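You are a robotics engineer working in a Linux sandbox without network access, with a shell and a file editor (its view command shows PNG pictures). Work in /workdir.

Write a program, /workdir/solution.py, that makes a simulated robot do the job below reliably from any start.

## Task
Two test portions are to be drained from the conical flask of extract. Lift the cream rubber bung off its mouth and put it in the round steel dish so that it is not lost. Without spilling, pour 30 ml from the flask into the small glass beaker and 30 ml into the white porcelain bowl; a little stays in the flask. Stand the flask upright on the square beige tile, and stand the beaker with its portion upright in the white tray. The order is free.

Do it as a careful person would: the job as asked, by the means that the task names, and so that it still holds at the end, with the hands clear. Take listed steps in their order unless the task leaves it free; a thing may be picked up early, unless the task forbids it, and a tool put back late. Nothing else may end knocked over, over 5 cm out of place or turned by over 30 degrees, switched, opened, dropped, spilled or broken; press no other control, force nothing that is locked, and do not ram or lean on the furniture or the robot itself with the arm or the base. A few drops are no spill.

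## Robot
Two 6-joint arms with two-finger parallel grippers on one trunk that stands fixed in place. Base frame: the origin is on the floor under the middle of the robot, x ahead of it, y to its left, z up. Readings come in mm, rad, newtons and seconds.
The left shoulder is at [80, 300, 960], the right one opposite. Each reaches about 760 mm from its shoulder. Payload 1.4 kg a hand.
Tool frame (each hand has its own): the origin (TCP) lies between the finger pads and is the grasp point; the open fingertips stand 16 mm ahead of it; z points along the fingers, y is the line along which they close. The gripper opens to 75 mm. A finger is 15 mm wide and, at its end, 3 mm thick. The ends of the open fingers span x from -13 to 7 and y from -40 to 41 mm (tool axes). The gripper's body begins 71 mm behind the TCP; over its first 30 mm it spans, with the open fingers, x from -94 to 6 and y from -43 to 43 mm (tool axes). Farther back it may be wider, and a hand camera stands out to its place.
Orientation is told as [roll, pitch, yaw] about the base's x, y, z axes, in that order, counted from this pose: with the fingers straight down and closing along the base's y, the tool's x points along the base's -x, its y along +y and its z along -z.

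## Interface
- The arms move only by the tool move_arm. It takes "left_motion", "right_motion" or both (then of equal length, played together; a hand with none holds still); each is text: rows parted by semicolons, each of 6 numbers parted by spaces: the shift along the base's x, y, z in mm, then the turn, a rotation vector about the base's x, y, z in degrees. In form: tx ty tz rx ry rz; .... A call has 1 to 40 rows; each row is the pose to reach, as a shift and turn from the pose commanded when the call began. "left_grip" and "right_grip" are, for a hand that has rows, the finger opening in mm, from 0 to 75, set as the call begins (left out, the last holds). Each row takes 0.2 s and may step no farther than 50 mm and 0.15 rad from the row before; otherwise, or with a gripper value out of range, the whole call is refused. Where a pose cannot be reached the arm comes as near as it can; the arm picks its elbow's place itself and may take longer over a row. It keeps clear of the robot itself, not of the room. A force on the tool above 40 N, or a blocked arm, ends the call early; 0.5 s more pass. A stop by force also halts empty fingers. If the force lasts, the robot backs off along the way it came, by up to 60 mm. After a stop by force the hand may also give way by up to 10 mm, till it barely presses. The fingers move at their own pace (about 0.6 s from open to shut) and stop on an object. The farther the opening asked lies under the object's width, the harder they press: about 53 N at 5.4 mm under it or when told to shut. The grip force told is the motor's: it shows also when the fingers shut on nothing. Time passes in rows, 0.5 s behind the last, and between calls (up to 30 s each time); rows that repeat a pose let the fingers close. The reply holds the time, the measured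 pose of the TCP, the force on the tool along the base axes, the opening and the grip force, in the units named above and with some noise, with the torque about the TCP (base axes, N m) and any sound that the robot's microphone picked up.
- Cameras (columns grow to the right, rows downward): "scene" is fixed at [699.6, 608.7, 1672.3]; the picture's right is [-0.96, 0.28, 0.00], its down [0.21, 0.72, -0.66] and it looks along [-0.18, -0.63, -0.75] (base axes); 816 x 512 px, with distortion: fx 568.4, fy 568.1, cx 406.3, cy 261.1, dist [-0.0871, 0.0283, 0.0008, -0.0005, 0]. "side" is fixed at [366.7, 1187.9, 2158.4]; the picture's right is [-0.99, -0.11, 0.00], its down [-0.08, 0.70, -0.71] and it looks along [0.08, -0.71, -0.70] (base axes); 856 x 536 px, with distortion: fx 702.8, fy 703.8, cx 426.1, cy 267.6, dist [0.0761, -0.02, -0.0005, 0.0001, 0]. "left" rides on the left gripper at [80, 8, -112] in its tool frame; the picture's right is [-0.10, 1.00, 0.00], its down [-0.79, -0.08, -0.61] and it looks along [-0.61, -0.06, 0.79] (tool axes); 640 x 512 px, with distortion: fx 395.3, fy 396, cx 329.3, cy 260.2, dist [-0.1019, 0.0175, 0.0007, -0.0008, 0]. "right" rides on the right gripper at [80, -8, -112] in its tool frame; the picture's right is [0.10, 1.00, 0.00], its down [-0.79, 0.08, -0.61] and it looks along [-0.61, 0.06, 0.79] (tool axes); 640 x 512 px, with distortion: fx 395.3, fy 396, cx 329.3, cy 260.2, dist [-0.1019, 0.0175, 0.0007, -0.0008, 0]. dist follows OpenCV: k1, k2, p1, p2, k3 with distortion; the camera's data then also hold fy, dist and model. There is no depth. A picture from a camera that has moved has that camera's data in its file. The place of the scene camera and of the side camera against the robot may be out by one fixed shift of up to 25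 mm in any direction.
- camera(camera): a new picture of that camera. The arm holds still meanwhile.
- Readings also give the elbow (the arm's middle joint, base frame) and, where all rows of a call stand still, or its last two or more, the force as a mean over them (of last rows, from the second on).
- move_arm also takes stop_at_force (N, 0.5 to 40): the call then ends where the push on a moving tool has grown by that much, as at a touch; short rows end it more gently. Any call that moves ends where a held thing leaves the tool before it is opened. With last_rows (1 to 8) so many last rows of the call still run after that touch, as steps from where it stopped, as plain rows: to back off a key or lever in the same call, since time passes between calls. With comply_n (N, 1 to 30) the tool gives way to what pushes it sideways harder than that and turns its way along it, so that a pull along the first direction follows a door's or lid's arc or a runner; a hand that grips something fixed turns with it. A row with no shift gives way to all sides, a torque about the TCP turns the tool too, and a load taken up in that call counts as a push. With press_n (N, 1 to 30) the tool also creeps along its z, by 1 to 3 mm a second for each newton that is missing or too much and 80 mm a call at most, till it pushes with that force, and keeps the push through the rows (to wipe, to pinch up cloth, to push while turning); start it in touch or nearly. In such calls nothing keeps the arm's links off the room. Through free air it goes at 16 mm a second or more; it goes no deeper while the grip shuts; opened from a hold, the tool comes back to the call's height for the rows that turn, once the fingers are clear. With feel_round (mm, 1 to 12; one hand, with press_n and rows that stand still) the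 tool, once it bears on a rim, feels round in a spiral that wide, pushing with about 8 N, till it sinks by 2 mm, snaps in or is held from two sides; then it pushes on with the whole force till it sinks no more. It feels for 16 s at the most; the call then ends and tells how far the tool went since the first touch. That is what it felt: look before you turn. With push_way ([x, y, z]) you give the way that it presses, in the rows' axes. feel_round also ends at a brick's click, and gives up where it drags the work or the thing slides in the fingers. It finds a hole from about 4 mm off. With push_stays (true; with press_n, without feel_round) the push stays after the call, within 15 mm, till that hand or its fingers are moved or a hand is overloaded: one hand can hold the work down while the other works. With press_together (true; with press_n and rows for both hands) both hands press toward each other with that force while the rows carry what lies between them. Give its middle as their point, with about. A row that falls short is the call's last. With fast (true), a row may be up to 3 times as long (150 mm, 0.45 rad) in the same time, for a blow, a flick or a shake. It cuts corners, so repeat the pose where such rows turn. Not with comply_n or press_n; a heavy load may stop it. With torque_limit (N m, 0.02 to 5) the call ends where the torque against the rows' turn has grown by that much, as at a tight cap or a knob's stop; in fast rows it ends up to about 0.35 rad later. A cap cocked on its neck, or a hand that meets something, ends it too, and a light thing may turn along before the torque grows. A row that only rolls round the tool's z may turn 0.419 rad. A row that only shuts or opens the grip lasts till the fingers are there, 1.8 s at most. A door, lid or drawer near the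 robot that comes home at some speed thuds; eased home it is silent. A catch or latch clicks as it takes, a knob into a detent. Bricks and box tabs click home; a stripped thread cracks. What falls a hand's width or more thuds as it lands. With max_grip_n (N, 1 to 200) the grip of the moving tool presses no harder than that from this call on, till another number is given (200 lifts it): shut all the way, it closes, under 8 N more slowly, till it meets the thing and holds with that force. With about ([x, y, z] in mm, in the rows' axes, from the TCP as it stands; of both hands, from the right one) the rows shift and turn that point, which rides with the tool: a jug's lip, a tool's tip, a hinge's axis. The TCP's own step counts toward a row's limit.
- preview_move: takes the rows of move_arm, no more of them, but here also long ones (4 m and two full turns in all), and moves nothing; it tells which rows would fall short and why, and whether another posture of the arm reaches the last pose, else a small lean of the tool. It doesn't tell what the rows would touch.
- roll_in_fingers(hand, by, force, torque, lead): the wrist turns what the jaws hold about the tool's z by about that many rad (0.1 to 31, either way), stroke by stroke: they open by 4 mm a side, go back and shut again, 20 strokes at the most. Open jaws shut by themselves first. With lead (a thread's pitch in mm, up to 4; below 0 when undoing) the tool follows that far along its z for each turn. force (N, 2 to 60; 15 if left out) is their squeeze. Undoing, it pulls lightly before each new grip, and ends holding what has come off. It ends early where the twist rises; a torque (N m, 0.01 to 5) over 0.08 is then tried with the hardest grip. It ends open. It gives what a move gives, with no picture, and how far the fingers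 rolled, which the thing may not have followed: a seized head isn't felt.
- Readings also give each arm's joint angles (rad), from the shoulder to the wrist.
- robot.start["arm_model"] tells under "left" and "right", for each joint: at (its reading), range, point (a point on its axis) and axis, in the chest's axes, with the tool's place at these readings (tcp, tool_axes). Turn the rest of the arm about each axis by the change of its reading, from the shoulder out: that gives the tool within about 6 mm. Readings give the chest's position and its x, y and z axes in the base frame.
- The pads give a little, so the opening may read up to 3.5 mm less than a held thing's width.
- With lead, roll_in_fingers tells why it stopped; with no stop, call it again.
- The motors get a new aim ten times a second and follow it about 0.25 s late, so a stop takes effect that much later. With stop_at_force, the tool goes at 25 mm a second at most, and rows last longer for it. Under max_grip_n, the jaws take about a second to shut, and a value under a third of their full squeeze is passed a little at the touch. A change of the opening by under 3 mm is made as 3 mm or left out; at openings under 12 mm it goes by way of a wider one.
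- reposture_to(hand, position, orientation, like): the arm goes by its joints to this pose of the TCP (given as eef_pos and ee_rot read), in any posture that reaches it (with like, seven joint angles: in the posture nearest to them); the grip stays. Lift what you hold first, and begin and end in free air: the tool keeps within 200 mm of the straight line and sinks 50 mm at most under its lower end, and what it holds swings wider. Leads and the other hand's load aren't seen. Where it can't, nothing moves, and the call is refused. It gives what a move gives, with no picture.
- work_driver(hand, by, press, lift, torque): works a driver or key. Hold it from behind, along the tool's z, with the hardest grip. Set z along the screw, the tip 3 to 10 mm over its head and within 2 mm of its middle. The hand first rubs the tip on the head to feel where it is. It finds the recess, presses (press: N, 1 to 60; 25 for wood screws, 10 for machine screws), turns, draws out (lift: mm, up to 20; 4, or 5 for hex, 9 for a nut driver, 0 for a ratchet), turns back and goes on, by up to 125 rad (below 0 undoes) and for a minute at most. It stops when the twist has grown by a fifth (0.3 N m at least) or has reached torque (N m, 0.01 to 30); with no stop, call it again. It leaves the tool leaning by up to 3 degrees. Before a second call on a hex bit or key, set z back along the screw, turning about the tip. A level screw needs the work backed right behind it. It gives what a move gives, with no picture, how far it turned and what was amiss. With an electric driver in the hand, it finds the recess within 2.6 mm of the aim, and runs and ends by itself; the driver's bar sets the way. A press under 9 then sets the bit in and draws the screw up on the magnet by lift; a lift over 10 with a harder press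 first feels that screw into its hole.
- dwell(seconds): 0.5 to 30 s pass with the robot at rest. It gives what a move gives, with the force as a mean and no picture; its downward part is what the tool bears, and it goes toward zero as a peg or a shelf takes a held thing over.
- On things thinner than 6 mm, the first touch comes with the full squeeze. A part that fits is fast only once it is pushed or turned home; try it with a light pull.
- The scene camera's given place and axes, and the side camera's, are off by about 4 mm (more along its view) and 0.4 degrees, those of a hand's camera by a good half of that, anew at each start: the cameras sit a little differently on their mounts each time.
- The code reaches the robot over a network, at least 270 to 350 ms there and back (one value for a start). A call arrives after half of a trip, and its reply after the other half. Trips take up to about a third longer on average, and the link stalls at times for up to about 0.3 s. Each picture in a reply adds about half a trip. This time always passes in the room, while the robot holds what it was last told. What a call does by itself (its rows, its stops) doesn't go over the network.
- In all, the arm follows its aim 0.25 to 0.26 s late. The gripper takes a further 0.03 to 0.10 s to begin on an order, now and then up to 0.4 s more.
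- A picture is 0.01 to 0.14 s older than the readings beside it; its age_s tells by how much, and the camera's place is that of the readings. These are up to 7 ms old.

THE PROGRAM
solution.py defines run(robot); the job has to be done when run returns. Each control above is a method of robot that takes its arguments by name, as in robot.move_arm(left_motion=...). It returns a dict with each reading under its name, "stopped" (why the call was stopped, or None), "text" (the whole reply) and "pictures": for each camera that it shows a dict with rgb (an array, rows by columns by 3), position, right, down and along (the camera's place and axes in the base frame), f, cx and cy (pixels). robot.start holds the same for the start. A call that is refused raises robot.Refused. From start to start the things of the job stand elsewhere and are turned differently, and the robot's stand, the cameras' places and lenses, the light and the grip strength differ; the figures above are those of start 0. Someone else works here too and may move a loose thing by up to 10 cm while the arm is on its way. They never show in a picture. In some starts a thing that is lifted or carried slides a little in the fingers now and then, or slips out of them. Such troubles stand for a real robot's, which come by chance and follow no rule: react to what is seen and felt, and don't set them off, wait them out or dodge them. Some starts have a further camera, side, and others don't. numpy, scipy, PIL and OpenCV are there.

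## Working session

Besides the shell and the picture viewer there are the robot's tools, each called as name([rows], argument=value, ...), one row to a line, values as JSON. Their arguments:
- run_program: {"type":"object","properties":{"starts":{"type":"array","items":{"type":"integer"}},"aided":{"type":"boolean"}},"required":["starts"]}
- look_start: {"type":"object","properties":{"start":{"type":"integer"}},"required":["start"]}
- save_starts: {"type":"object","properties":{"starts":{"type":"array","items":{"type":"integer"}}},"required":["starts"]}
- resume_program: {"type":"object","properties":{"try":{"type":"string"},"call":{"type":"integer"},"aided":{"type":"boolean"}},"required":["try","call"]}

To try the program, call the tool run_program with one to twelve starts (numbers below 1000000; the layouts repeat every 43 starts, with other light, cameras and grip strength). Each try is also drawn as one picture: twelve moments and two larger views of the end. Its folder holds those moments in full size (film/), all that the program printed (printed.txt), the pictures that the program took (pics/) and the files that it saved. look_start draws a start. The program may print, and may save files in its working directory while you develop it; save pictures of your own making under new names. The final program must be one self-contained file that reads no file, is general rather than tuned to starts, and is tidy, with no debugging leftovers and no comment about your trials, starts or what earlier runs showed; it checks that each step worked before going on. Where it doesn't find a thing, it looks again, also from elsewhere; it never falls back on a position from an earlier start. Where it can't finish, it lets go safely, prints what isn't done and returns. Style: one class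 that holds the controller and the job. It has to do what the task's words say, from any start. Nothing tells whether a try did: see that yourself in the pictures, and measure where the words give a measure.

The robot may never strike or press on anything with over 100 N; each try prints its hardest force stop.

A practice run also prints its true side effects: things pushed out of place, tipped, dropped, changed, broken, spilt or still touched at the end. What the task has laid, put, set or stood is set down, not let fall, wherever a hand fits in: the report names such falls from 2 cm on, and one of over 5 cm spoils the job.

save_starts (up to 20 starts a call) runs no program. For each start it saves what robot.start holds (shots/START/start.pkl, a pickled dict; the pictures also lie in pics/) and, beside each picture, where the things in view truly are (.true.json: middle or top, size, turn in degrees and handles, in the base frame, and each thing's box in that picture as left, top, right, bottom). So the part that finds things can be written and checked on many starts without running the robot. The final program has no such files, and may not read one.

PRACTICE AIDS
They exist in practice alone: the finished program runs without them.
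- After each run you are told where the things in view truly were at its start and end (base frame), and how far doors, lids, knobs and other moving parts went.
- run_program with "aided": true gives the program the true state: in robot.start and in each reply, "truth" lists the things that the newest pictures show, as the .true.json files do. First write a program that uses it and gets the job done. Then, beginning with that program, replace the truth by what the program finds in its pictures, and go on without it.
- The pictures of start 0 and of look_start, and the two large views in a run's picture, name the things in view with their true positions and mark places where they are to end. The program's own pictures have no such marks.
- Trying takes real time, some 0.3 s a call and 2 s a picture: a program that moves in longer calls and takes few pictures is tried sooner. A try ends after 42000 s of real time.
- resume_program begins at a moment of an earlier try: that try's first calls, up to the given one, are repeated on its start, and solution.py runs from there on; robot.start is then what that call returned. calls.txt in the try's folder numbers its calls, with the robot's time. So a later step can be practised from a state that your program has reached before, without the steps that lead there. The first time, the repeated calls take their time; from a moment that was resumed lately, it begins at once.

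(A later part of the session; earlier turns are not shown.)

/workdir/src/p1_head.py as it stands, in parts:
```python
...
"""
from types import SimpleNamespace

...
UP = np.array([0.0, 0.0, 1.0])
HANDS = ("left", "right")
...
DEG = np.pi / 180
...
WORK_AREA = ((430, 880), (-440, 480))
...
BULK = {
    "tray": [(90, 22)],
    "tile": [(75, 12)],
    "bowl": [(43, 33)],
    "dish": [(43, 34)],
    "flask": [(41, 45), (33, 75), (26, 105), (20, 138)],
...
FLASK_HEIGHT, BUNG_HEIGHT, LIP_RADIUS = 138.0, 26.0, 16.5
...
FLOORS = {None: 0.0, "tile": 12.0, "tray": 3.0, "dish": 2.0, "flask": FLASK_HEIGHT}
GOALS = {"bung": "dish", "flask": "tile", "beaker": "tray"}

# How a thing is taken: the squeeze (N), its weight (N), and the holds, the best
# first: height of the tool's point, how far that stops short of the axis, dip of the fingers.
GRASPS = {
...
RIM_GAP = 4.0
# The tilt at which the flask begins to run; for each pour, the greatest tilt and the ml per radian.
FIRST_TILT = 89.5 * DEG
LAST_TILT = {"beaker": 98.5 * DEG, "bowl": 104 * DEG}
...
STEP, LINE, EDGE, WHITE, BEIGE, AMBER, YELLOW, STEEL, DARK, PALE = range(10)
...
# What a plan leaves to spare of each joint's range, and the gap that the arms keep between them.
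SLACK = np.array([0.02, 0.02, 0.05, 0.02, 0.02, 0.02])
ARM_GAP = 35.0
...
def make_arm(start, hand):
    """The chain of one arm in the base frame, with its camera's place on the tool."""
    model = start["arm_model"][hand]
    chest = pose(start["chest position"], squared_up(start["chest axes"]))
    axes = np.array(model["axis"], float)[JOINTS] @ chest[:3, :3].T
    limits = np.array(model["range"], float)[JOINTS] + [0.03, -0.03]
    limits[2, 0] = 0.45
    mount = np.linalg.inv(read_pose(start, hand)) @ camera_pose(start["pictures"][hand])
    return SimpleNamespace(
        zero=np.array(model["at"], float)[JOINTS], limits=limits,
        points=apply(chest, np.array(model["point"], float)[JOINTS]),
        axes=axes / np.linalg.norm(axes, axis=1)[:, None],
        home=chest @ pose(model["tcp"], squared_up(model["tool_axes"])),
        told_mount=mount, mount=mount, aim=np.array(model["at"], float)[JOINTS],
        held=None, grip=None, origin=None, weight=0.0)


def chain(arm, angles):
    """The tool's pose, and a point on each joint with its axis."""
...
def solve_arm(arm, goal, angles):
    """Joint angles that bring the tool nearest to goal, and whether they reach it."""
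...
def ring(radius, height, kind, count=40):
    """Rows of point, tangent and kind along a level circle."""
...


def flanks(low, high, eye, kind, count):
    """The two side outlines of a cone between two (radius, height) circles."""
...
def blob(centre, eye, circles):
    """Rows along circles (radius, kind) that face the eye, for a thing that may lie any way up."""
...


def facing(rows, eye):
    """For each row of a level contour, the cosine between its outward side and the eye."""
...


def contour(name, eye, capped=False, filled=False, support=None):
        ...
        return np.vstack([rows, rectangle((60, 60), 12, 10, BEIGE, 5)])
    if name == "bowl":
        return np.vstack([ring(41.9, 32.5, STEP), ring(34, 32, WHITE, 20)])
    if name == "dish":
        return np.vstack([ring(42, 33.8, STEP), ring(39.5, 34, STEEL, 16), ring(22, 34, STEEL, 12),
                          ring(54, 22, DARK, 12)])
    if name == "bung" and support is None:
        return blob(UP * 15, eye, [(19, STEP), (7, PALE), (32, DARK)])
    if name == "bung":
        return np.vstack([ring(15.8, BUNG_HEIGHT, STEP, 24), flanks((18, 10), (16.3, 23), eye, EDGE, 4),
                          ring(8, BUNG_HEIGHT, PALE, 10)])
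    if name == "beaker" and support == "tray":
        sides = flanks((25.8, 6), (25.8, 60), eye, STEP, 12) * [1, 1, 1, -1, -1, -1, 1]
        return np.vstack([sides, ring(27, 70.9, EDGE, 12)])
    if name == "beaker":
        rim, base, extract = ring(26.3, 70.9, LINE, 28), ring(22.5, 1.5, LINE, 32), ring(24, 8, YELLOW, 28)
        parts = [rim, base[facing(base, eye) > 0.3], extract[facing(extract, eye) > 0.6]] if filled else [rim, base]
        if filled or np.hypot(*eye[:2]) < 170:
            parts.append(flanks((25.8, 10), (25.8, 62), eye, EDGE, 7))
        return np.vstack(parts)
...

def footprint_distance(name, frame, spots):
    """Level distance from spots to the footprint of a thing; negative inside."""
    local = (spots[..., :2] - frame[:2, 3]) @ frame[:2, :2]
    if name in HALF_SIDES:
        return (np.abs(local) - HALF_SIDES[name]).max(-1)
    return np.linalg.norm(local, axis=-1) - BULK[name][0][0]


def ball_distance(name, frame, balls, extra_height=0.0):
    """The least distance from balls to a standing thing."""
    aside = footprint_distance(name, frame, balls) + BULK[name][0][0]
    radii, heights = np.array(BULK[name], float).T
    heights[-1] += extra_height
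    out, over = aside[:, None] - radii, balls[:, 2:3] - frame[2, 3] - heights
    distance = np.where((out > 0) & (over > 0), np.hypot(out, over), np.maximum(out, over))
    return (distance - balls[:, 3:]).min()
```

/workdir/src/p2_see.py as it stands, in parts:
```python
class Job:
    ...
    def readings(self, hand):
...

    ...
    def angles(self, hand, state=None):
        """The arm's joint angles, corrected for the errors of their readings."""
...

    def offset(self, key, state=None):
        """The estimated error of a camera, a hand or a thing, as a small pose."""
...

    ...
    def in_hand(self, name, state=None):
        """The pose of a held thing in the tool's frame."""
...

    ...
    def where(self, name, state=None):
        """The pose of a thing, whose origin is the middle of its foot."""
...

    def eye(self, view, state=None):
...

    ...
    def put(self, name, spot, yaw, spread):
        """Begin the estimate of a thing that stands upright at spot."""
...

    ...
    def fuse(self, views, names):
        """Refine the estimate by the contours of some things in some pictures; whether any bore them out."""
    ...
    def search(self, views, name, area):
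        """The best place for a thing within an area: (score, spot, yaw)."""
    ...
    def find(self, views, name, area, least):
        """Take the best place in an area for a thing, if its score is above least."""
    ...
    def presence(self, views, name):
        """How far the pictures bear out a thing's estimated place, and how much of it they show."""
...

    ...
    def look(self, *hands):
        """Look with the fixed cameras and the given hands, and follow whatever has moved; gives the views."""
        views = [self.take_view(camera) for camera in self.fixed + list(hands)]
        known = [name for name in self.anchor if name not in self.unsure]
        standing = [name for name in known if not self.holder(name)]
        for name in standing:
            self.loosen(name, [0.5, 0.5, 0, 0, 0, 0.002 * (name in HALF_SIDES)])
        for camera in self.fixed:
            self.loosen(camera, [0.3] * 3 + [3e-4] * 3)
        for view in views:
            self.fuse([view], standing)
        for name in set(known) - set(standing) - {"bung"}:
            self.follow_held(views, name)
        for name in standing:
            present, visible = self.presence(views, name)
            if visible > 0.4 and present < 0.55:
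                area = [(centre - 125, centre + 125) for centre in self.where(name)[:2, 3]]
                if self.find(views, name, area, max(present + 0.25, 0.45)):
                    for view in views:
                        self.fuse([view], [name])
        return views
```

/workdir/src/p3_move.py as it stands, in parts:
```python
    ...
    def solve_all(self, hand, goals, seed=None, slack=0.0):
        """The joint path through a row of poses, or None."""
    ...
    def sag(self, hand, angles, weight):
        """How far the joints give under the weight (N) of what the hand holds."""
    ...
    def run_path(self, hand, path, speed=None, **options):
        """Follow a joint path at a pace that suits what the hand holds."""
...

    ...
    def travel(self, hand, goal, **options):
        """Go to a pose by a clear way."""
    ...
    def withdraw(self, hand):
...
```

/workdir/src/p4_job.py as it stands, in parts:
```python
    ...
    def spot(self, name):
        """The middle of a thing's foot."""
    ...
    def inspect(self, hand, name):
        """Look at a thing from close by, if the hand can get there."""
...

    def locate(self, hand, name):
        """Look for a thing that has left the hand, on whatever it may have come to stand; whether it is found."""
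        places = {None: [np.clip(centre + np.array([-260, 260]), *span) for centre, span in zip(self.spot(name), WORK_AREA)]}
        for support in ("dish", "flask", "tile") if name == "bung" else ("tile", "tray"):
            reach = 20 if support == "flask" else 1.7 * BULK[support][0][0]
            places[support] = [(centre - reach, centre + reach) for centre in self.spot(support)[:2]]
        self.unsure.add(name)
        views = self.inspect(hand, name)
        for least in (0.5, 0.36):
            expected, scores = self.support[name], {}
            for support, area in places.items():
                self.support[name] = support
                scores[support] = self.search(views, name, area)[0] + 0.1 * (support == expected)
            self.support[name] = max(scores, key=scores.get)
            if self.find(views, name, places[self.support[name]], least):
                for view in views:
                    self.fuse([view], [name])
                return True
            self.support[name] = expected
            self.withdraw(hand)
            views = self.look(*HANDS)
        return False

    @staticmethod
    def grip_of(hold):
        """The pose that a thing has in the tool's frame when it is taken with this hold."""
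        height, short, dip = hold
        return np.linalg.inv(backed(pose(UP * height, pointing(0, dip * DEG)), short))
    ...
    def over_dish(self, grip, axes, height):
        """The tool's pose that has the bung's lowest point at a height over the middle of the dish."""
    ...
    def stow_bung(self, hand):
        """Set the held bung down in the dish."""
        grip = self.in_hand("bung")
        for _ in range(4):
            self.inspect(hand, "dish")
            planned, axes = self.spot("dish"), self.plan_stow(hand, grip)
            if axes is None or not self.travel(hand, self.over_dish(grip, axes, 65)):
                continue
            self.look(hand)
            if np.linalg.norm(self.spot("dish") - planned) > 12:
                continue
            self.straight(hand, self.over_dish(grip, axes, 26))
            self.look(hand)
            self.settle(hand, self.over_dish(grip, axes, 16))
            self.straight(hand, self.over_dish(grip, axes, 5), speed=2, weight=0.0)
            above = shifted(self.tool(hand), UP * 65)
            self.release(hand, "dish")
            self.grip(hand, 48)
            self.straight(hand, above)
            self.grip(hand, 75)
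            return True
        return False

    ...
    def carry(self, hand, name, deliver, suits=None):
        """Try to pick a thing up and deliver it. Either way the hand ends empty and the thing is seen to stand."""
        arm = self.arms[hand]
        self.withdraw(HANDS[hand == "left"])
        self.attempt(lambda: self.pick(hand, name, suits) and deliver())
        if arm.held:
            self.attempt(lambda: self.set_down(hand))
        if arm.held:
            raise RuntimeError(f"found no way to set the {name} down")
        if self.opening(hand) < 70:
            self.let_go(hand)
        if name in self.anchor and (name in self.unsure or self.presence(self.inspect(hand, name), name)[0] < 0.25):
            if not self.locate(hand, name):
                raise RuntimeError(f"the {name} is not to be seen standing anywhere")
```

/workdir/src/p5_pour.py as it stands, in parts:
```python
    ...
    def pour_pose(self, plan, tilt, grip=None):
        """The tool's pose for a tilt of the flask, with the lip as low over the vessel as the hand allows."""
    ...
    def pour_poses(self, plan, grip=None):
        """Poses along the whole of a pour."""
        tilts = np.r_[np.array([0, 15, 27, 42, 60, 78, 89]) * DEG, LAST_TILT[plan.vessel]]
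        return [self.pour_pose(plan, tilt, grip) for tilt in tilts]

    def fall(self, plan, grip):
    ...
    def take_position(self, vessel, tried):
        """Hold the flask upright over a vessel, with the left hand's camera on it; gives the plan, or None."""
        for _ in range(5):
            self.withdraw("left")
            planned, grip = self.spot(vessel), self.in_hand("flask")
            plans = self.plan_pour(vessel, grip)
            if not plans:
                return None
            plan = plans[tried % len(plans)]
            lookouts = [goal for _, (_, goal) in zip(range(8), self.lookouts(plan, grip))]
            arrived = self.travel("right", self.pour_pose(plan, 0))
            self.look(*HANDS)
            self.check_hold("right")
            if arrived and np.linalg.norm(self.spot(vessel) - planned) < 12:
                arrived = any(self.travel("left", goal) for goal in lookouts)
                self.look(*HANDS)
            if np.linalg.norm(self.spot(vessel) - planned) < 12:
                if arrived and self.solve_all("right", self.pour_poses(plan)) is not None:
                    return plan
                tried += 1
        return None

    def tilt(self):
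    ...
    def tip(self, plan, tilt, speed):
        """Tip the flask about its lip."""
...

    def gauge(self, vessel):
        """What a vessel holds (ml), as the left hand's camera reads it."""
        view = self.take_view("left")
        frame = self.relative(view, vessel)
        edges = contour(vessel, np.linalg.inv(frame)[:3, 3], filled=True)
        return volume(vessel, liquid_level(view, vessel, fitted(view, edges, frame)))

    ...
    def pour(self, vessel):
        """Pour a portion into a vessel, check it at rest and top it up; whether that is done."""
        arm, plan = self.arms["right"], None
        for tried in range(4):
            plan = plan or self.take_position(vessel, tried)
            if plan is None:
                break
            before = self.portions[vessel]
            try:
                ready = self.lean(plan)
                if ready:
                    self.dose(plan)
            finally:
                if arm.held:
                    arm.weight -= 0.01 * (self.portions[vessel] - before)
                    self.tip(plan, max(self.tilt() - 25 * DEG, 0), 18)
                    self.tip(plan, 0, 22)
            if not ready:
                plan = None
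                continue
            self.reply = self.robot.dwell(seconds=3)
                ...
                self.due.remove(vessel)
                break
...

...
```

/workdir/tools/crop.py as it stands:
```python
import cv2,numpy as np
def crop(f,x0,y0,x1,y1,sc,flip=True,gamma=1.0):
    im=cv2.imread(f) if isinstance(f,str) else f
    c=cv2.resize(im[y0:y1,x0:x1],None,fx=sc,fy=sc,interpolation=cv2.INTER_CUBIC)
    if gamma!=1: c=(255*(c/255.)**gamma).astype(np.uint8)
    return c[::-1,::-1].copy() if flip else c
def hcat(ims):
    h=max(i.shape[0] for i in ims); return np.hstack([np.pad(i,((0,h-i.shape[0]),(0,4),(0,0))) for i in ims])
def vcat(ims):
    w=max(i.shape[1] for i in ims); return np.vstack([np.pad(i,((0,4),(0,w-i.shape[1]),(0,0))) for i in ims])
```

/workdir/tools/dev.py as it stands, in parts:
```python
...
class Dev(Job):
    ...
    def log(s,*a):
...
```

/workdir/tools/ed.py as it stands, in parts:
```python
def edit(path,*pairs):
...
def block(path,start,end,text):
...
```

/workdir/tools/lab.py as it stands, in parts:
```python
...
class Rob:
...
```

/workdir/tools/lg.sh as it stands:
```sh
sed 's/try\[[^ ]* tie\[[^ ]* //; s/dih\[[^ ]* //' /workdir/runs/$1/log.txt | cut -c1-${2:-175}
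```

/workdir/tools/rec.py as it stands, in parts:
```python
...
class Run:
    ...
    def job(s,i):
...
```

```bash
cd /workdir; grep -E "GAUGE beaker|take_pos" runs/016_start59/log.txt | cut -c24-130 | tail -8; bash tools/lg.sh 016_start54 130 | grep -E "p1(5[6-9]|6[0-9]|7|8)" | grep -v "look\|^.\{0,22\} p1[78] " | head -24;  bash tools/lg.sh 016_start66 130 | grep -E "p(15[6-9]|1[6-9][0-9]|2[0-9][0-9])" | grep -E "pick|stand|lower|set_down|False" | head -24; grep -E "reach_for|False|DROP" runs/016_start77/log.txt | cut -c1-130 | head -8
```

```text
  GAUGE beaker 96.8/95 26.1 est 25.4 snap 108 lip -9 -2 19
  GAUGE beaker 97.6/95 26.3 est 24.8 snap 109 lip -10 -2 22
  GAUGE beaker 97.6/95 29.6 est 25.9 snap 110 lip -10 -2 22
  GAUGE beaker 97.6/95 32.8 est 26.9 snap 111 lip -10 -2 22
  GAUGE beaker 72.9/71 28.6 est 28.8 snap 112 lip -10 -1 44
  GAUGE beaker 72.9/71 28.8 est 28.8 snap 113 lip -10 -1 44
  GAUGE beaker 72.9/71 28.6 est 28.8 snap 114 lip -10 -1 44
  take_position bowl -> . (vessel='bowl', heading=(2.412364924584164), side=0.8726646259971648, rise=0, fal
3234  372.4 #237 p156     straight left -> True [490, 65, 835] dip 42 w 74.9 err [-0.9, 1.3, -1.1] 0.3
3327  377.6 #242 p159     settle left -> 1.0 [489, 66, 833] dip 42 w 74.9 err [0.7, 0.5, 0.6] 0.1
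3327  377.6 #242 p159    reach_for left beaker -> True [489, 66, 833] dip 42 w 74.9
3382  380.8 #243 p159    grip left -> 53.3 [489, 66, 833] dip 42 w 53.3
3469  385.8 #245 p159    straight left -> True [483, 71, 875] dip 43 w 53.3 err [0.6, -2.0, 4.3] 0.7
3496  385.8 #248 p162   pick left beaker -> True [482, 70, 873] dip 43 w 53.3
3497  385.8 #248 p162   stand left tray -> False [482, 70, 873] dip 43 w 53.3
3571  391.6 #249 p162     straight left -> True [490, 64, 843] dip 45 w 53.3 err [0.7, 0.6, -0.8] 0.2
3635  395.1 #253 p165     settle left -> 1.0 [491, 64, 837] dip 46 w 53.3 err [0.0, -0.3, -0.3] 0.4
3685  398.1 #254 p165     straight left -> True [495, 62, 833] dip 45 w 53.3 err [-3.3, 1.7, -4.6] 1.1
3717  400.1 #255 p165     grip left -> 75.1 [495, 62, 834] dip 45 w 75.1
3767  403.8 #256 p165     straight left -> True [457, 85, 887] dip 45 w 75.1 err [-0.1, -1.1, 3.1] 0.3
3767  403.8 #256 p165    lower left -> True [457, 85, 887] dip 45 w 75.1
3767  403.8 #256 p165   set_down left -> True [457, 85, 887] dip 45 w 75.1
3799  406.2 #257 p165   travel left -> True [408, 100, 939] dip 57 w 75.1 err [1.3, -0.1, -1.8] 0.2
3818  406.2 #260 p168  carry left beaker -> None [408, 100, 939] dip 57 w 75.1
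3843  410.1 #261 p168     travel left -> True [410, 100, 937] dip 57 w 75.1 err [0.3, -1.4, 0.8] 0.4
3888  414.8 #265 p171     travel left -> True [452, 85, 885] dip 42 w 75.1 err [1.4, -0.0, 2.5] 0.3
3932  420.1 #269 p174     straight left -> True [482, 72, 848] dip 42 w 75.1 err [-0.9, -1.9, -0.8] 0.5
3967  424.5 #273 p177     straight left -> True [496, 62, 834] dip 42 w 75.1 err [-1.5, 0.4, -0.4] 0.2
3999  428.1 #277 p180     settle left -> 1.0 [494, 63, 833] dip 42 w 75.1 err [0.1, 0.0, 1.0] 0.1
3999  428.1 #277 p180    reach_for left beaker -> True [494, 63, 833] dip 42 w 75.1
4023  431.3 #278 p180    grip left -> 52.9 [494, 62, 833] dip 42 w 52.9
4060  436.3 #280 p180    straight left -> True [486, 66, 875] dip 43 w 52.9 err [2.1, -1.1, 3.6] 0.7
3502  394.5 #253 p161   pick left beaker -> True [607, 119, 875] dip 43 w 51.8
3503  394.5 #253 p161   stand left tray -> False [607, 119, 875] dip 43 w 51.8
3834  415.4 #263 p164    lower left -> True [578, 128, 887] dip 46 w 74.8
3834  415.4 #263 p164   set_down left -> True [578, 128, 887] dip 46 w 74.8
4160  449.0 #291 p182   pick left beaker -> True [610, 116, 874] dip 43 w 51.8
4161  449.0 #291 p182   stand left tray -> False [610, 116, 874] dip 43 w 51.8
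4294  466.4 #299 p185    lower left -> True [579, 128, 883] dip 46 w 74.8
4294  466.4 #299 p185   set_down left -> True [579, 128, 883] dip 46 w 74.8
4643  500.0 #327 p203   pick left beaker -> True [617, 116, 875] dip 42 w 51.9
4857  523.9 #340 p210    lower left tray -> True [592, 276, 887] dip 42 w 74.9
4857  523.9 #340 p210   stand left tray -> True [592, 276, 887] dip 42 w 74.9
  32    7.3 #6 p4     travel right -> False [331, -285, 1023] dip 53 w 74.9 err [292.1, 300.3, -44.8] 8.3
  95   46.8 #26 p16     travel right -> False [651, 24, 955] dip 15 w 74.9 err [-27.0, -9.1, 23.5] 41.6
 150   72.3 #45 p28    reach_for right bung -> True [706, 55, 943] dip 14 w 74.9
 211   93.4 #55 p34   DROP
 315  149.6 #92 p58    reach_for right bung -> True [382, -455, 814] dip 55 w 74.9
```

```bash
cd /workdir/tools; export OMP_NUM_THREADS=1 OPENBLAS_NUM_THREADS=1; bash lg.sh 016_start59 190 | grep -E "tip|take_pos|pick right|look.*slip" | tail -17 | sed -E 's/\|.*(flk [-0-9.]*).*slip/| \1 slip/' | cut -c6-170 | head -12; cat > t1.py <<'E'
from rec import *
np.set_printoptions(precision=2,suppress=True)
R=Run('016_start59')
for i in (90,109,112):
    j=R.job(i); print(i,j.angles('right'),j.readings('right'),j.arms['right'].aim)
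print(j.arms['right'].limits.T, np.linalg.inv(j.in_hand('flask'))[:3,3])
E
python t1.py
```

```text
 269.3 #170 p112    tip -> True 
 269.3 #170 p112    tip -> False 
 287.6 #180 p119     look lr  bol[-3,-3,0] flk[-2,-4,1] tilt 1.2/2 ber[-3,-3,1] | flk 0.65 slip 0.4
 294.4 #185 p123     look lr  bol[-3,-3,0] flk[-3,-3,1] tilt 1.9/2 ber[-3,-3,1] | flk 0.56 slip 0.5
 294.4 #185 p123    take_position bowl -> . (vessel='bowl', heading=(2.412364924584164), side=0.8726646259971648, rise=0, fall=(10.43385869028782), flaw=(0.260846467
 303.6 #186 p123    tip -> True 
 303.6 #190 p127    look lr  bol[-3,-3,0] flk[-3,-1,1] tilt 70.2/69 ber[-4,-3,1] | flk 0.58 slip 0.5
 310.4 #191 p127    tip -> True 
 310.4 #195 p131    look lr  bol[-3,-2,0] flk[-3,-1,0] tilt 84.9/84 ber[-4,-3,1] | flk 0.49 slip 0.5
 316.4 #196 p131    tip -> True 
 326.1 #206 p138    tip -> True 
 331.8 #207 p138    tip -> True 
90 [ 0.63  1.17  0.86 -0.04  1.94 -1.25] [ 0.65  1.16  0.86 -0.06  1.96 -1.21] [ 0.65  1.15  0.84 -0.1   1.98 -1.23]
109 [ 0.68  1.3   0.77 -0.16  2.14 -1.58] [ 0.7   1.29  0.77 -0.19  2.16 -1.54] [ 0.7   1.3   0.75 -0.21  2.18 -1.56]
112 [ 0.63  1.17  0.78  0.06  1.93 -1.16] [ 0.64  1.16  0.78  0.03  1.95 -1.12] [ 0.64  1.12  0.76  0.02  1.95 -1.13]
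[[-2.55 -1.51  0.45 -1.51  0.06 -2.03]
 [ 2.99  2.03  3.02  1.51  3.08  2.03]] [ -6.18   0.04 124.97]
```

```bash
cd /workdir/tools; export OMP_NUM_THREADS=1 OPENBLAS_NUM_THREADS=1; cat > t1.py <<'E'
from rec import *
np.set_printoptions(precision=2,suppress=True)
R=Run('016_start59'); j=R.job(112); a=j.arms['right']
print(Rob(0).start['arm_model']['right']['range'])
for q in (0,.1,.2,.3,.35,.4,.45,.5,.55,.6,.7):
    P=chain(a,np.array([0,1,q,0,1.5,0]))[1]; print(q,round(np.hypot(*(P[3]-P[1])[[0,2]]),1),end='; ')
import re
l=[x for x in open(R.dir+'/log.txt') if 'take_position beaker' in x][0]; p=eval('SimpleNamespace'+l[l.index('('):])
s=j.angles('right'); print()
for t in (72,60,45,30,15,0):
    s,ok=solve_arm(a,j.pour_pose(p,t*DEG)@np.linalg.inv(j.offset('right')),s); print(t,s,ok,j.sag('right',s,a.weight))
E
python t1.py; cat > t5.py <<'E'
from v1 import *
import lab
ims=[];tags=[]
def variants(eye):
    top=ring(15.8,26,STEP,24); fl=flanks((18,10),(16.3,23),eye,EDGE,4)
    return dict(top=top,white=np.vstack([top,ring(8,26,WHITE,10)]),pale=np.vstack([top,ring(8,26,PALE,10)]),fl=np.vstack([top,fl,ring(8,26,PALE,10)]))
for r in ['016_start45','016_start52','016_start62','016_start77','015_start27','015_start31','012_start27','016_start48','016_start50','016_start53','012_start12']:
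    R=Run(r); i=[i for i,x in enumerate(R.snaps) if 'bung' in x['job']['anchor'] and not any(a.held for a in x['job']['arms'].values())][0]
    j=R.job(i); nf=len(j.fixed); j.unsure.add('bung'); V=j.look(R.snaps[i+nf]['camera']); out=r
    for sup,reach in (('dish',70),('flask',20),('tile',120)):
        j.support['bung']=sup; out+=' |'+sup
        for k in ('top','white','pale','fl'):
            j.looks=lambda n,F:variants(np.linalg.inv(F)[:3,3])[k]
            out+=' %.2f'%j.search(V,'bung',[(c-reach,c+reach) for c in j.spot(sup)[:2]])[0]
    del j.looks; j.support['bung']=None; s=j.search(V,'bung',WORK_AREA); print(out,'| bench %.2f'%s[0],s[1].round(),flush=True)
E
python t5.py
```

```text
[[-2.58309, 3.01942], [-1.53589, 2.05949], [0.0, 0.0], [0.03491, 3.05433], [-1.53589, 1.53589], [0.03491, 3.10669], [-2.05949, 2.05949]]
0 512.5; 0.1 515.0; 0.2 516.2; 0.3 516.0; 0.35 515.5; 0.4 514.6; 0.45 513.4; 0.5 511.9; 0.55 510.1; 0.6 507.9; 0.7 502.7; 
72 [ 0.63  1.15  0.78  0.07  1.92 -1.15] True [ 0.   -0.01 -0.01 -0.03  0.01 -0.02]
60 [ 0.59  1.1   0.69  0.22  1.8  -0.97] True [ 0.   -0.01 -0.01 -0.03  0.01 -0.02]
45 [ 0.55  1.1   0.5   0.39  1.65 -0.75] True [ 0.   -0.02 -0.01 -0.04  0.01 -0.01]
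30 [ 0.5   1.12  0.45  0.49  1.51 -0.53] False [ 0.   -0.01 -0.01 -0.03  0.   -0.01]
15 [ 0.46  1.1   0.45  0.45  1.37 -0.3 ] False [ 0.   -0.01 -0.01 -0.03 -0.   -0.  ]
0 [ 0.43  1.02  0.58  0.24  1.26 -0.06] True [ 0.   -0.02 -0.01 -0.04 -0.    0.  ]
016_start45 |dish 0.52 0.58 0.58 0.60 |flask 0.22 0.26 0.33 0.44 |tile 0.30 0.22 0.33 0.32 | bench 0.50 [ 557. -436.]
016_start52 |dish 0.47 0.55 0.55 0.54 |flask 0.35 0.25 0.35 0.35 |tile 0.28 0.27 0.38 0.37 | bench 0.43 [ 866. -219.]
016_start62 |dish 0.61 0.66 0.66 0.63 |flask 0.63 0.20 0.67 0.72 |tile 0.48 0.05 0.21 0.21 | bench 0.60 [694. 476.]
016_start77 |dish 0.51 0.57 0.57 0.58 |flask 0.28 0.09 0.27 0.33 |tile 0.38 0.27 0.46 0.40 | bench 0.52 [ 515. -442.]
015_start27 |dish 0.80 0.63 0.82 0.80 |flask 0.52 0.12 0.41 0.45 |tile 0.39 0.24 0.47 0.48 | bench 0.51 [692. 322.]
015_start31 |dish 0.81 0.63 0.83 0.81 |flask 0.37 0.13 0.34 0.36 |tile 0.33 0.20 0.39 0.33 | bench 0.47 [427.  68.]
012_start27 |dish 0.81 0.65 0.83 0.79 |flask 0.51 0.11 0.41 0.44 |tile 0.38 0.25 0.46 0.47 | bench 0.51 [692. 323.]
016_start48 |dish 0.80 0.83 0.83 0.80 |flask 0.29 0.05 0.28 0.30 |tile 0.39 0.21 0.44 0.38 | bench 0.43 [487. 252.]
016_start50 |dish 0.90 0.91 0.91 0.89 |flask 0.41 0.26 0.45 0.54 |tile 0.54 0.36 0.58 0.55 | bench 0.53 [734. 477.]
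016_start53 |dish 0.85 0.87 0.87 0.84 |flask 0.39 0.42 0.47 0.46 |tile 0.35 0.15 0.44 0.39 | bench 0.52 [ 567. -441.]
012_start12 |dish 0.87 0.88 0.89 0.86 |flask 0.23 0.13 0.28 0.32 |tile 0.38 0.23 0.45 0.43 | bench 0.50 [ 857. -203.]
```

```bash
cd /workdir/tools; export OMP_NUM_THREADS=1 OPENBLAS_NUM_THREADS=1; python - <<'E'
from rec import *
for r in ('016_start45','016_start62'):
    R=Run(r); print(r,[(i,x['camera']) for i,x in enumerate(R.snaps)][16:26])
E
python v1.py 55 1.9 6 016_start45:flask:145:4,5,6,19,20,21 016_start62:flask:145:4,5,6,22,23,24
```

```text
016_start45 [(16, 'scene'), (17, 'side'), (18, 'left'), (19, 'scene'), (20, 'side'), (21, 'left')]
016_start62 [(16, 'scene'), (17, 'side'), (18, 'right'), (19, 'scene'), (20, 'side'), (21, 'right'), (22, 'scene'), (23, 'side'), (24, 'right'), (25, 'scene')]
```

View /workdir/view/a.png

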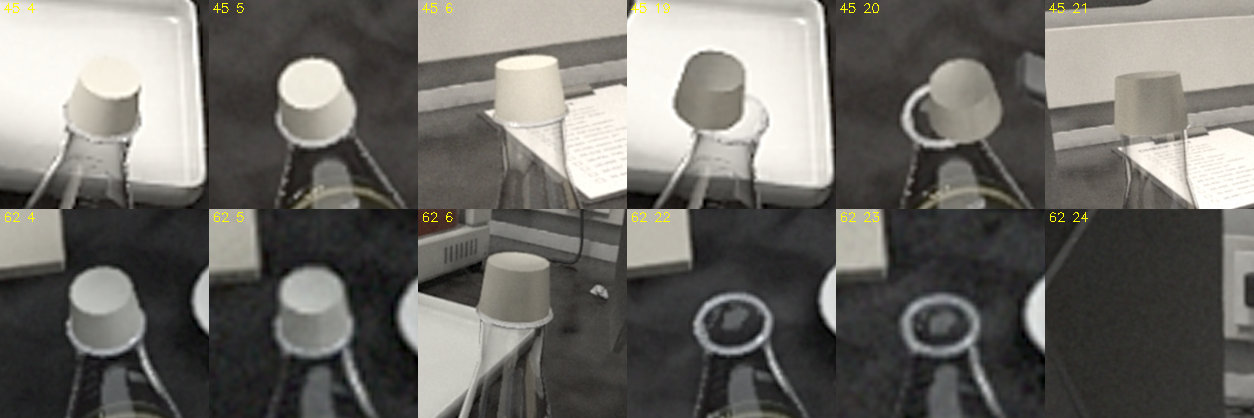

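```bash
cd /workdir/tools; export OMP_NUM_THREADS=1 OPENBLAS_NUM_THREADS=1; cat > e1.py <<'E'
from ed import *
edit('src/p1_head.py',
"""    if name == "bung":
        return np.vstack([ring(15.8, BUNG_HEIGHT, STEP, 24), flanks((18, 10), (16.3, 23), eye, EDGE, 4),
                          ring(8, BUNG_HEIGHT, PALE, 10)])
""","""    if name == "bung" and support == "dish":
        return np.vstack([ring(15.8, BUNG_HEIGHT, STEP, 24), ring(8, BUNG_HEIGHT, PALE, 4)])
    if name == "bung":
        top, foot = ring(15.8, BUNG_HEIGHT, EDGE, 20), ring(18.8, 0, EDGE, 16)
        return np.vstack([top[(facing(top, eye) < 0) == (eye[2] > BUNG_HEIGHT)], foot[facing(foot, eye) > 0],
                          flanks((18.6, 3), (16.2, 23), eye, EDGE, 6), blob(UP * 13, eye, [(10, PALE)])])
""",
"SLACK = np.array([0.02, 0.02, 0.05,","SLACK = np.array([0.02, 0.02, 0.12,",
"""    aside = footprint_distance(name, frame, balls) + BULK[name][0][0]
""","""    aside = footprint_distance(name, frame, balls)
    aside = (np.abs(aside + 8) - 8 if name == "tray" else aside) + BULK[name][0][0]
""",
'''"""The least distance from balls to a standing thing."""''','''"""The least distance from balls to a standing thing; of the tray, to its rim."""''',
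"""# The tilt at which the flask begins to run;""","""# Tilts that the flask passes on its way to a pour.
WAY_TILTS = np.array([0, 15, 27, 42, 60, 78, 89]) * DEG
# The tilt at which the flask begins to run;""")
edit('src/p5_pour.py',
"""        tilts = np.r_[np.array([0, 15, 27, 42, 60, 78, 89]) * DEG, LAST_TILT[plan.vessel]]
        return [self.pour_pose(plan, tilt, grip) for tilt in tilts]
""","""        return [self.pour_pose(plan, tilt, grip) for tilt in (*WAY_TILTS, LAST_TILT[plan.vessel])]
""",
"""                if arrived and self.solve_all("right", self.pour_poses(plan)) is not None:
""","""                plan.path = self.solve_all("right", self.pour_poses(plan))
                if arrived and plan.path is not None:
""",
"""                    self.tip(plan, max(self.tilt() - 25 * DEG, 0), 18)
                    self.tip(plan, 0, 22)
""","""                    self.tip_back(plan)
""",
"""    def gauge(self, vessel):
""",'''    def tip_back(self, plan):
        """Cut off the stream and right the flask, if need be along the joint path that was planned."""
        self.tip(plan, max(self.tilt() - 25 * DEG, 0), 18)
        if not self.tip(plan, 0, 22):
            self.run_path("right", [angles for angles, tilt in zip(plan.path, WAY_TILTS) if tilt <= self.tilt()][::-1])

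    def gauge(self, vessel):
''')
edit('src/p4_job.py',
"for least in (0.5, 0.36):","for least in (0.72, 0.68) if name == \"bung\" else (0.5, 0.36):",
"""            self.inspect(hand, "dish")
            planned, axes""","""            planned, axes""",
"""            if axes is None or not self.travel(hand, self.over_dish(grip, axes, 65)):
                continue
            self.look(hand)
            if np.linalg.norm(self.spot("dish") - planned) > 12:
""","""            arrived = axes is not None and self.travel(hand, self.over_dish(grip, axes, 65))
            self.look(*HANDS)
            if not arrived or np.linalg.norm(self.spot("dish") - planned) > 12:
""")
E
python e1.py; cat > t5.py <<'E'
from v1 import *
for r in sys.argv[1:]:
    R=Run(r); i1=[i for i,x in enumerate(R.snaps) if 'bung' in x['job']['anchor'] and not any(a.held for a in x['job']['arms'].values())][0]; out=r
    for i in (len(R.snaps[0]['job']['fixed'])+2,i1):
        j=R.job(i); nf=len(j.fixed); j.unsure.add('bung'); V=j.look(R.snaps[i+nf]['camera']); out+=' ||'
        for sup,reach in (('dish',70),('flask',20),('tile',120)):
            j.support['bung']=sup; s=j.search(V,'bung',[(c-reach,c+reach) for c in j.spot(sup)[:2]]); out+=' %s %.2f'%(sup,s[0])
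            if s[0]>0.65: out+=str((s[1]-j.spot(sup)[:2]).round())
    print(out,flush=True)
E
python t5.py 016_start45 016_start52 016_start62 016_start77 015_start27 015_start31 016_start48 016_start50 016_start53 012_start12
```

```text
016_start45 || dish 0.68[11. -0.] flask 0.73[1. 0.] tile 0.35 || dish 0.55 flask 0.85[-10.   3.] tile 0.36
016_start52 || dish 0.67[14.  0.] flask 0.81[-1. -0.] tile 0.54 || dish 0.51 flask 0.40 tile 0.45
016_start62 || dish 0.69[29. -4.] flask 0.79[0. 0.] tile 0.22 || dish 0.63 flask 0.67[-3. 18.] tile 0.24
016_start77 || dish 0.62 flask 0.91[-0. -0.] tile 0.55 || dish 0.54 flask 0.39 tile 0.47
015_start27 || dish 0.73[10. -2.] flask 0.91[-0.  0.] tile 0.48 || dish 0.81[-8.  0.] flask 0.45 tile 0.49
015_start31 || dish 0.63 flask 0.77[0. 0.] tile 0.47 || dish 0.82[-7.  7.] flask 0.41 tile 0.43
016_start48 || dish 0.76[ 8. -0.] flask 0.89[-0. -0.] tile 0.44 || dish 0.82[-10.  -7.] flask 0.51 tile 0.41
016_start50 || dish 0.91[11.  6.] flask 0.84[-0.  2.] tile 0.54 || dish 0.91[-5. -1.] flask 0.68[-4. 16.] tile 0.51
016_start53 || dish 0.79[ 6. -0.] flask 0.80[-1. -1.] tile 0.54 || dish 0.86[-8. -3.] flask 0.51 tile 0.47
012_start12 || dish 0.82[12.  7.] flask 0.83[-0.  2.] tile 0.48 || dish 0.88[-8. -0.] flask 0.52 tile 0.55
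```

```bash
cd /workdir/tools; export OMP_NUM_THREADS=1 OPENBLAS_NUM_THREADS=1; cat > e1.py <<'E'
from ed import *
edit('src/p1_head.py',
"""GOALS = {"bung": "dish", "flask": "tile", "beaker": "tray"}
""","""GOALS = {"bung": "dish", "flask": "tile", "beaker": "tray"}
# The share of its contour that must show for a thing to count as seen; much looks a little like a bung.
SEEN = {"bung": 0.7, "flask": 0.38, "beaker": 0.38}
""",
"def footprint_distance(name, frame, spots):",'''def around(spot, reach):
    """The square area round a spot."""
    return [(centre - reach, centre + reach) for centre in spot[:2]]


def footprint_distance(name, frame, spots):''')
edit('src/p2_see.py',
"""                area = [(centre - 125, centre + 125) for centre in self.where(name)[:2, 3]]
                if self.find(views, name, area, max(present + 0.25, 0.45)):
""","""                if self.find(views, name, around(self.spot(name), 125), max(present + 0.25, 0.45, SEEN.get(name, 0))):
""")
block('src/p4_job.py','    def locate(self','    @staticmethod\n    def grip_of','''    def locate(self, hand, name):
        """Look for a thing that has left the hand, on whatever it may have come to stand; whether it is found."""
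        places = {None: [np.clip(span, *limits) for span, limits in zip(around(self.spot(name), 260), WORK_AREA)]}
        for support in ("dish", "flask", "tile") if name == "bung" else ("tile", "tray"):
            places[support] = around(self.spot(support), 18 if support == "flask" else 1.7 * BULK[support][0][0])
        self.unsure.add(name)
        views = self.inspect(hand, name)
        for _ in range(2):
            leads = []
            for support, area in places.items():
                self.support[name] = support
                leads.append((*self.search(views, name, area), support))
            for score, spot, _, support in sorted(leads, key=lambda lead: -lead[0]):
                if score < 0.75 * SEEN[name]:
                    break
                self.support[name] = support
                self.put(name, spot, 0, 5)
                views = self.inspect(hand, name)
                if self.find(views, name, around(spot, 15), SEEN[name]):
                    self.fuse(views, [name])
                    return True
            self.withdraw(hand)
            views = self.look(*HANDS)
        self.support[name] = None
        return False

''')
edit('src/p4_job.py',
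"""        if name in self.anchor and (name in self.unsure or self.presence(self.inspect(hand, name), name)[0] < 0.25):
            if not self.locate(hand, name):
                raise RuntimeError(f"the {name} is not to be seen standing anywhere")
""","""        if name not in self.anchor:
            return
        in_place = name not in self.unsure and self.presence(self.inspect(hand, name), name)[0] > SEEN[name] - 0.12
        if not in_place and not self.locate(hand, name):
            raise RuntimeError(f"the {name} is not to be seen standing anywhere")
""")
E
python e1.py; (timeout 560 python m1.py $(seq 0 19) > /tmp/a.txt 2>&1 & timeout 560 python m1.py $(seq 20 39) > /tmp/b.txt 2>&1; wait); cat /tmp/a.txt /tmp/b.txt | sed -E 's/ arr[0-3]s//g; s/\|[^)]*\)/)/g; s/Rfl>tile Lbe>tray done//; s/sim.*//'
```

```text
 0 Rbu>dish be(60,25,10) bo(40,55,5)   
 1 Rbu>dish be(40,40,5) bo(50,40,7)   
 2 Lbu>dish be(40,40,8) bo(50,55,9)   
 3 Rbu>dish be(70,12,14) bo(50,40,7)   
 4 Rbu>dish be(40,55,7) bo(40,55,6)   
 5 Rbu>dish be(70,12,10) bo(50,55,7)   
 6 Rbu>dish be(60,12,12) bo(40,55,6)   
 7 Rbu>dish be(50,25,10) bo(40,55,11)   
 8 Rbu>dish be(40,55,5) bo(50,55,7)   
 9 Rbu>dish be(40,40,5) bo(40,55,5)   
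10 Rbu>dish be(40,40,5) bo(50,40,7)   
11 Lfl>[683, 59] arr9s Rbu>dish be(40,40,5) bo(60,55,10)   
12 Lbu>dish Lbe>[530, 85] Lfl>[732, 9] arr9s be(40,40,5) bo(60,40,8)   
13 arr26s Rbu>[773, 13] arr25s Rbu>[773, 13] arr26s Rbu>[773, 13] arr26s Rbu>[773, 13] Lbe>tray the bung is not in its place on the dish; the flask is not in its place on the tile; the beaker holds 0 ml; the bowl holds 0 ml  
14 Rbu>dish be(60,25,12) bo(50,40,10)   
15 Rbu>dish be(50,25,8) bo(50,40,7)   
16 Rfl>[735, -14] arr14s Rbu>dish be(70,12,11) bo(40,55,6)   
17 Rbu>dish be(40,55,7) bo(40,55,6)   
18 Rbu>dish be(60,12,10) bo(40,55,5)   
19 Rbu>dish be(40,55,7) bo(40,55,6)   
20 Rbu>dish be(60,25,10) bo(50,55,7)   
21 Rbu>dish be(40,40,7) bo(50,55,10)   
22 Rbu>dish be(40,40,7) bo(50,55,10)   
23 Lbe>[580, 135] Lfl>[707, 34] arr16s Rbu>dish be(60,12,10) bo(50,55,7)   
24 Rbu>dish be(50,40,6) bo(50,55,8)   
25 Lbe>[705, 60] Lfl>[735, -42] arr26s Rbu>dish be(70,12,10) bo(40,55,6)   
26 Rfl>[736, -13] arr7s Rbu>dish be(70,12,13) bo(40,55,5)   
27 Rbu>dish be(40,55,7) bo(50,40,10)   
28 Lfl>[708, 9] arr5s Rbu>dish be(50,40,10) bo(50,55,10)   
29 Rbu>dish be(40,40,5) bo(40,55,5)   
30 Rfl>[711, -13] arr6s Rbu>dish be(40,40,5) bo(40,55,5)   
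31 Lbu>dish Lfl>[657, 134] arr12s be(70,12,11) bo(50,40,8)   
32 Rbu>dish be(50,40,6) bo(50,55,8)   
33 Lfl>[707, 9] arr4s Rbu>dish be(40,40,5) bo(50,55,7)   
34 Rbu>dish be(40,40,5) bo(50,40,7)   
35 Lfl>[532, 59] arr20s Rbu>dish be(70,12,11) bo(60,40,8)   
36 Rbu>dish be(40,40,7) bo(50,55,10)   
37 Rbu>dish be(40,55,7) bo(50,55,10)   
38 Lbu>dish Lfl>[706, 60] arr8s be(60,25,11) bo(60,40,9)   
39 Rbu>dish be(40,40,5) bo(50,40,7)   
```

```bash
cd /workdir; ls; wc -l src/*; grep -n "SLACK" src/*
```

```text
pics
runs
shots
solution.py
src
start0
tools
view
  559 src/p1_head.py
  368 src/p2_see.py
  199 src/p3_move.py
  270 src/p4_job.py
  198 src/p5_pour.py
  142 src/p6_work.py
 1736 total
src/p1_head.py:85:SLACK = np.array([0.02, 0.02, 0.12, 0.02, 0.02, 0.02])
src/p4_job.py:16:        path = self.solve_all(hand, goals, self.seed(hand, goals[0][:3, 3]), SLACK)
src/p5_pour.py:59:            angles = self.solve("left", goal, self.seed("left", goal[:3, 3]), SLACK) if flaw < 0.7 else None
```

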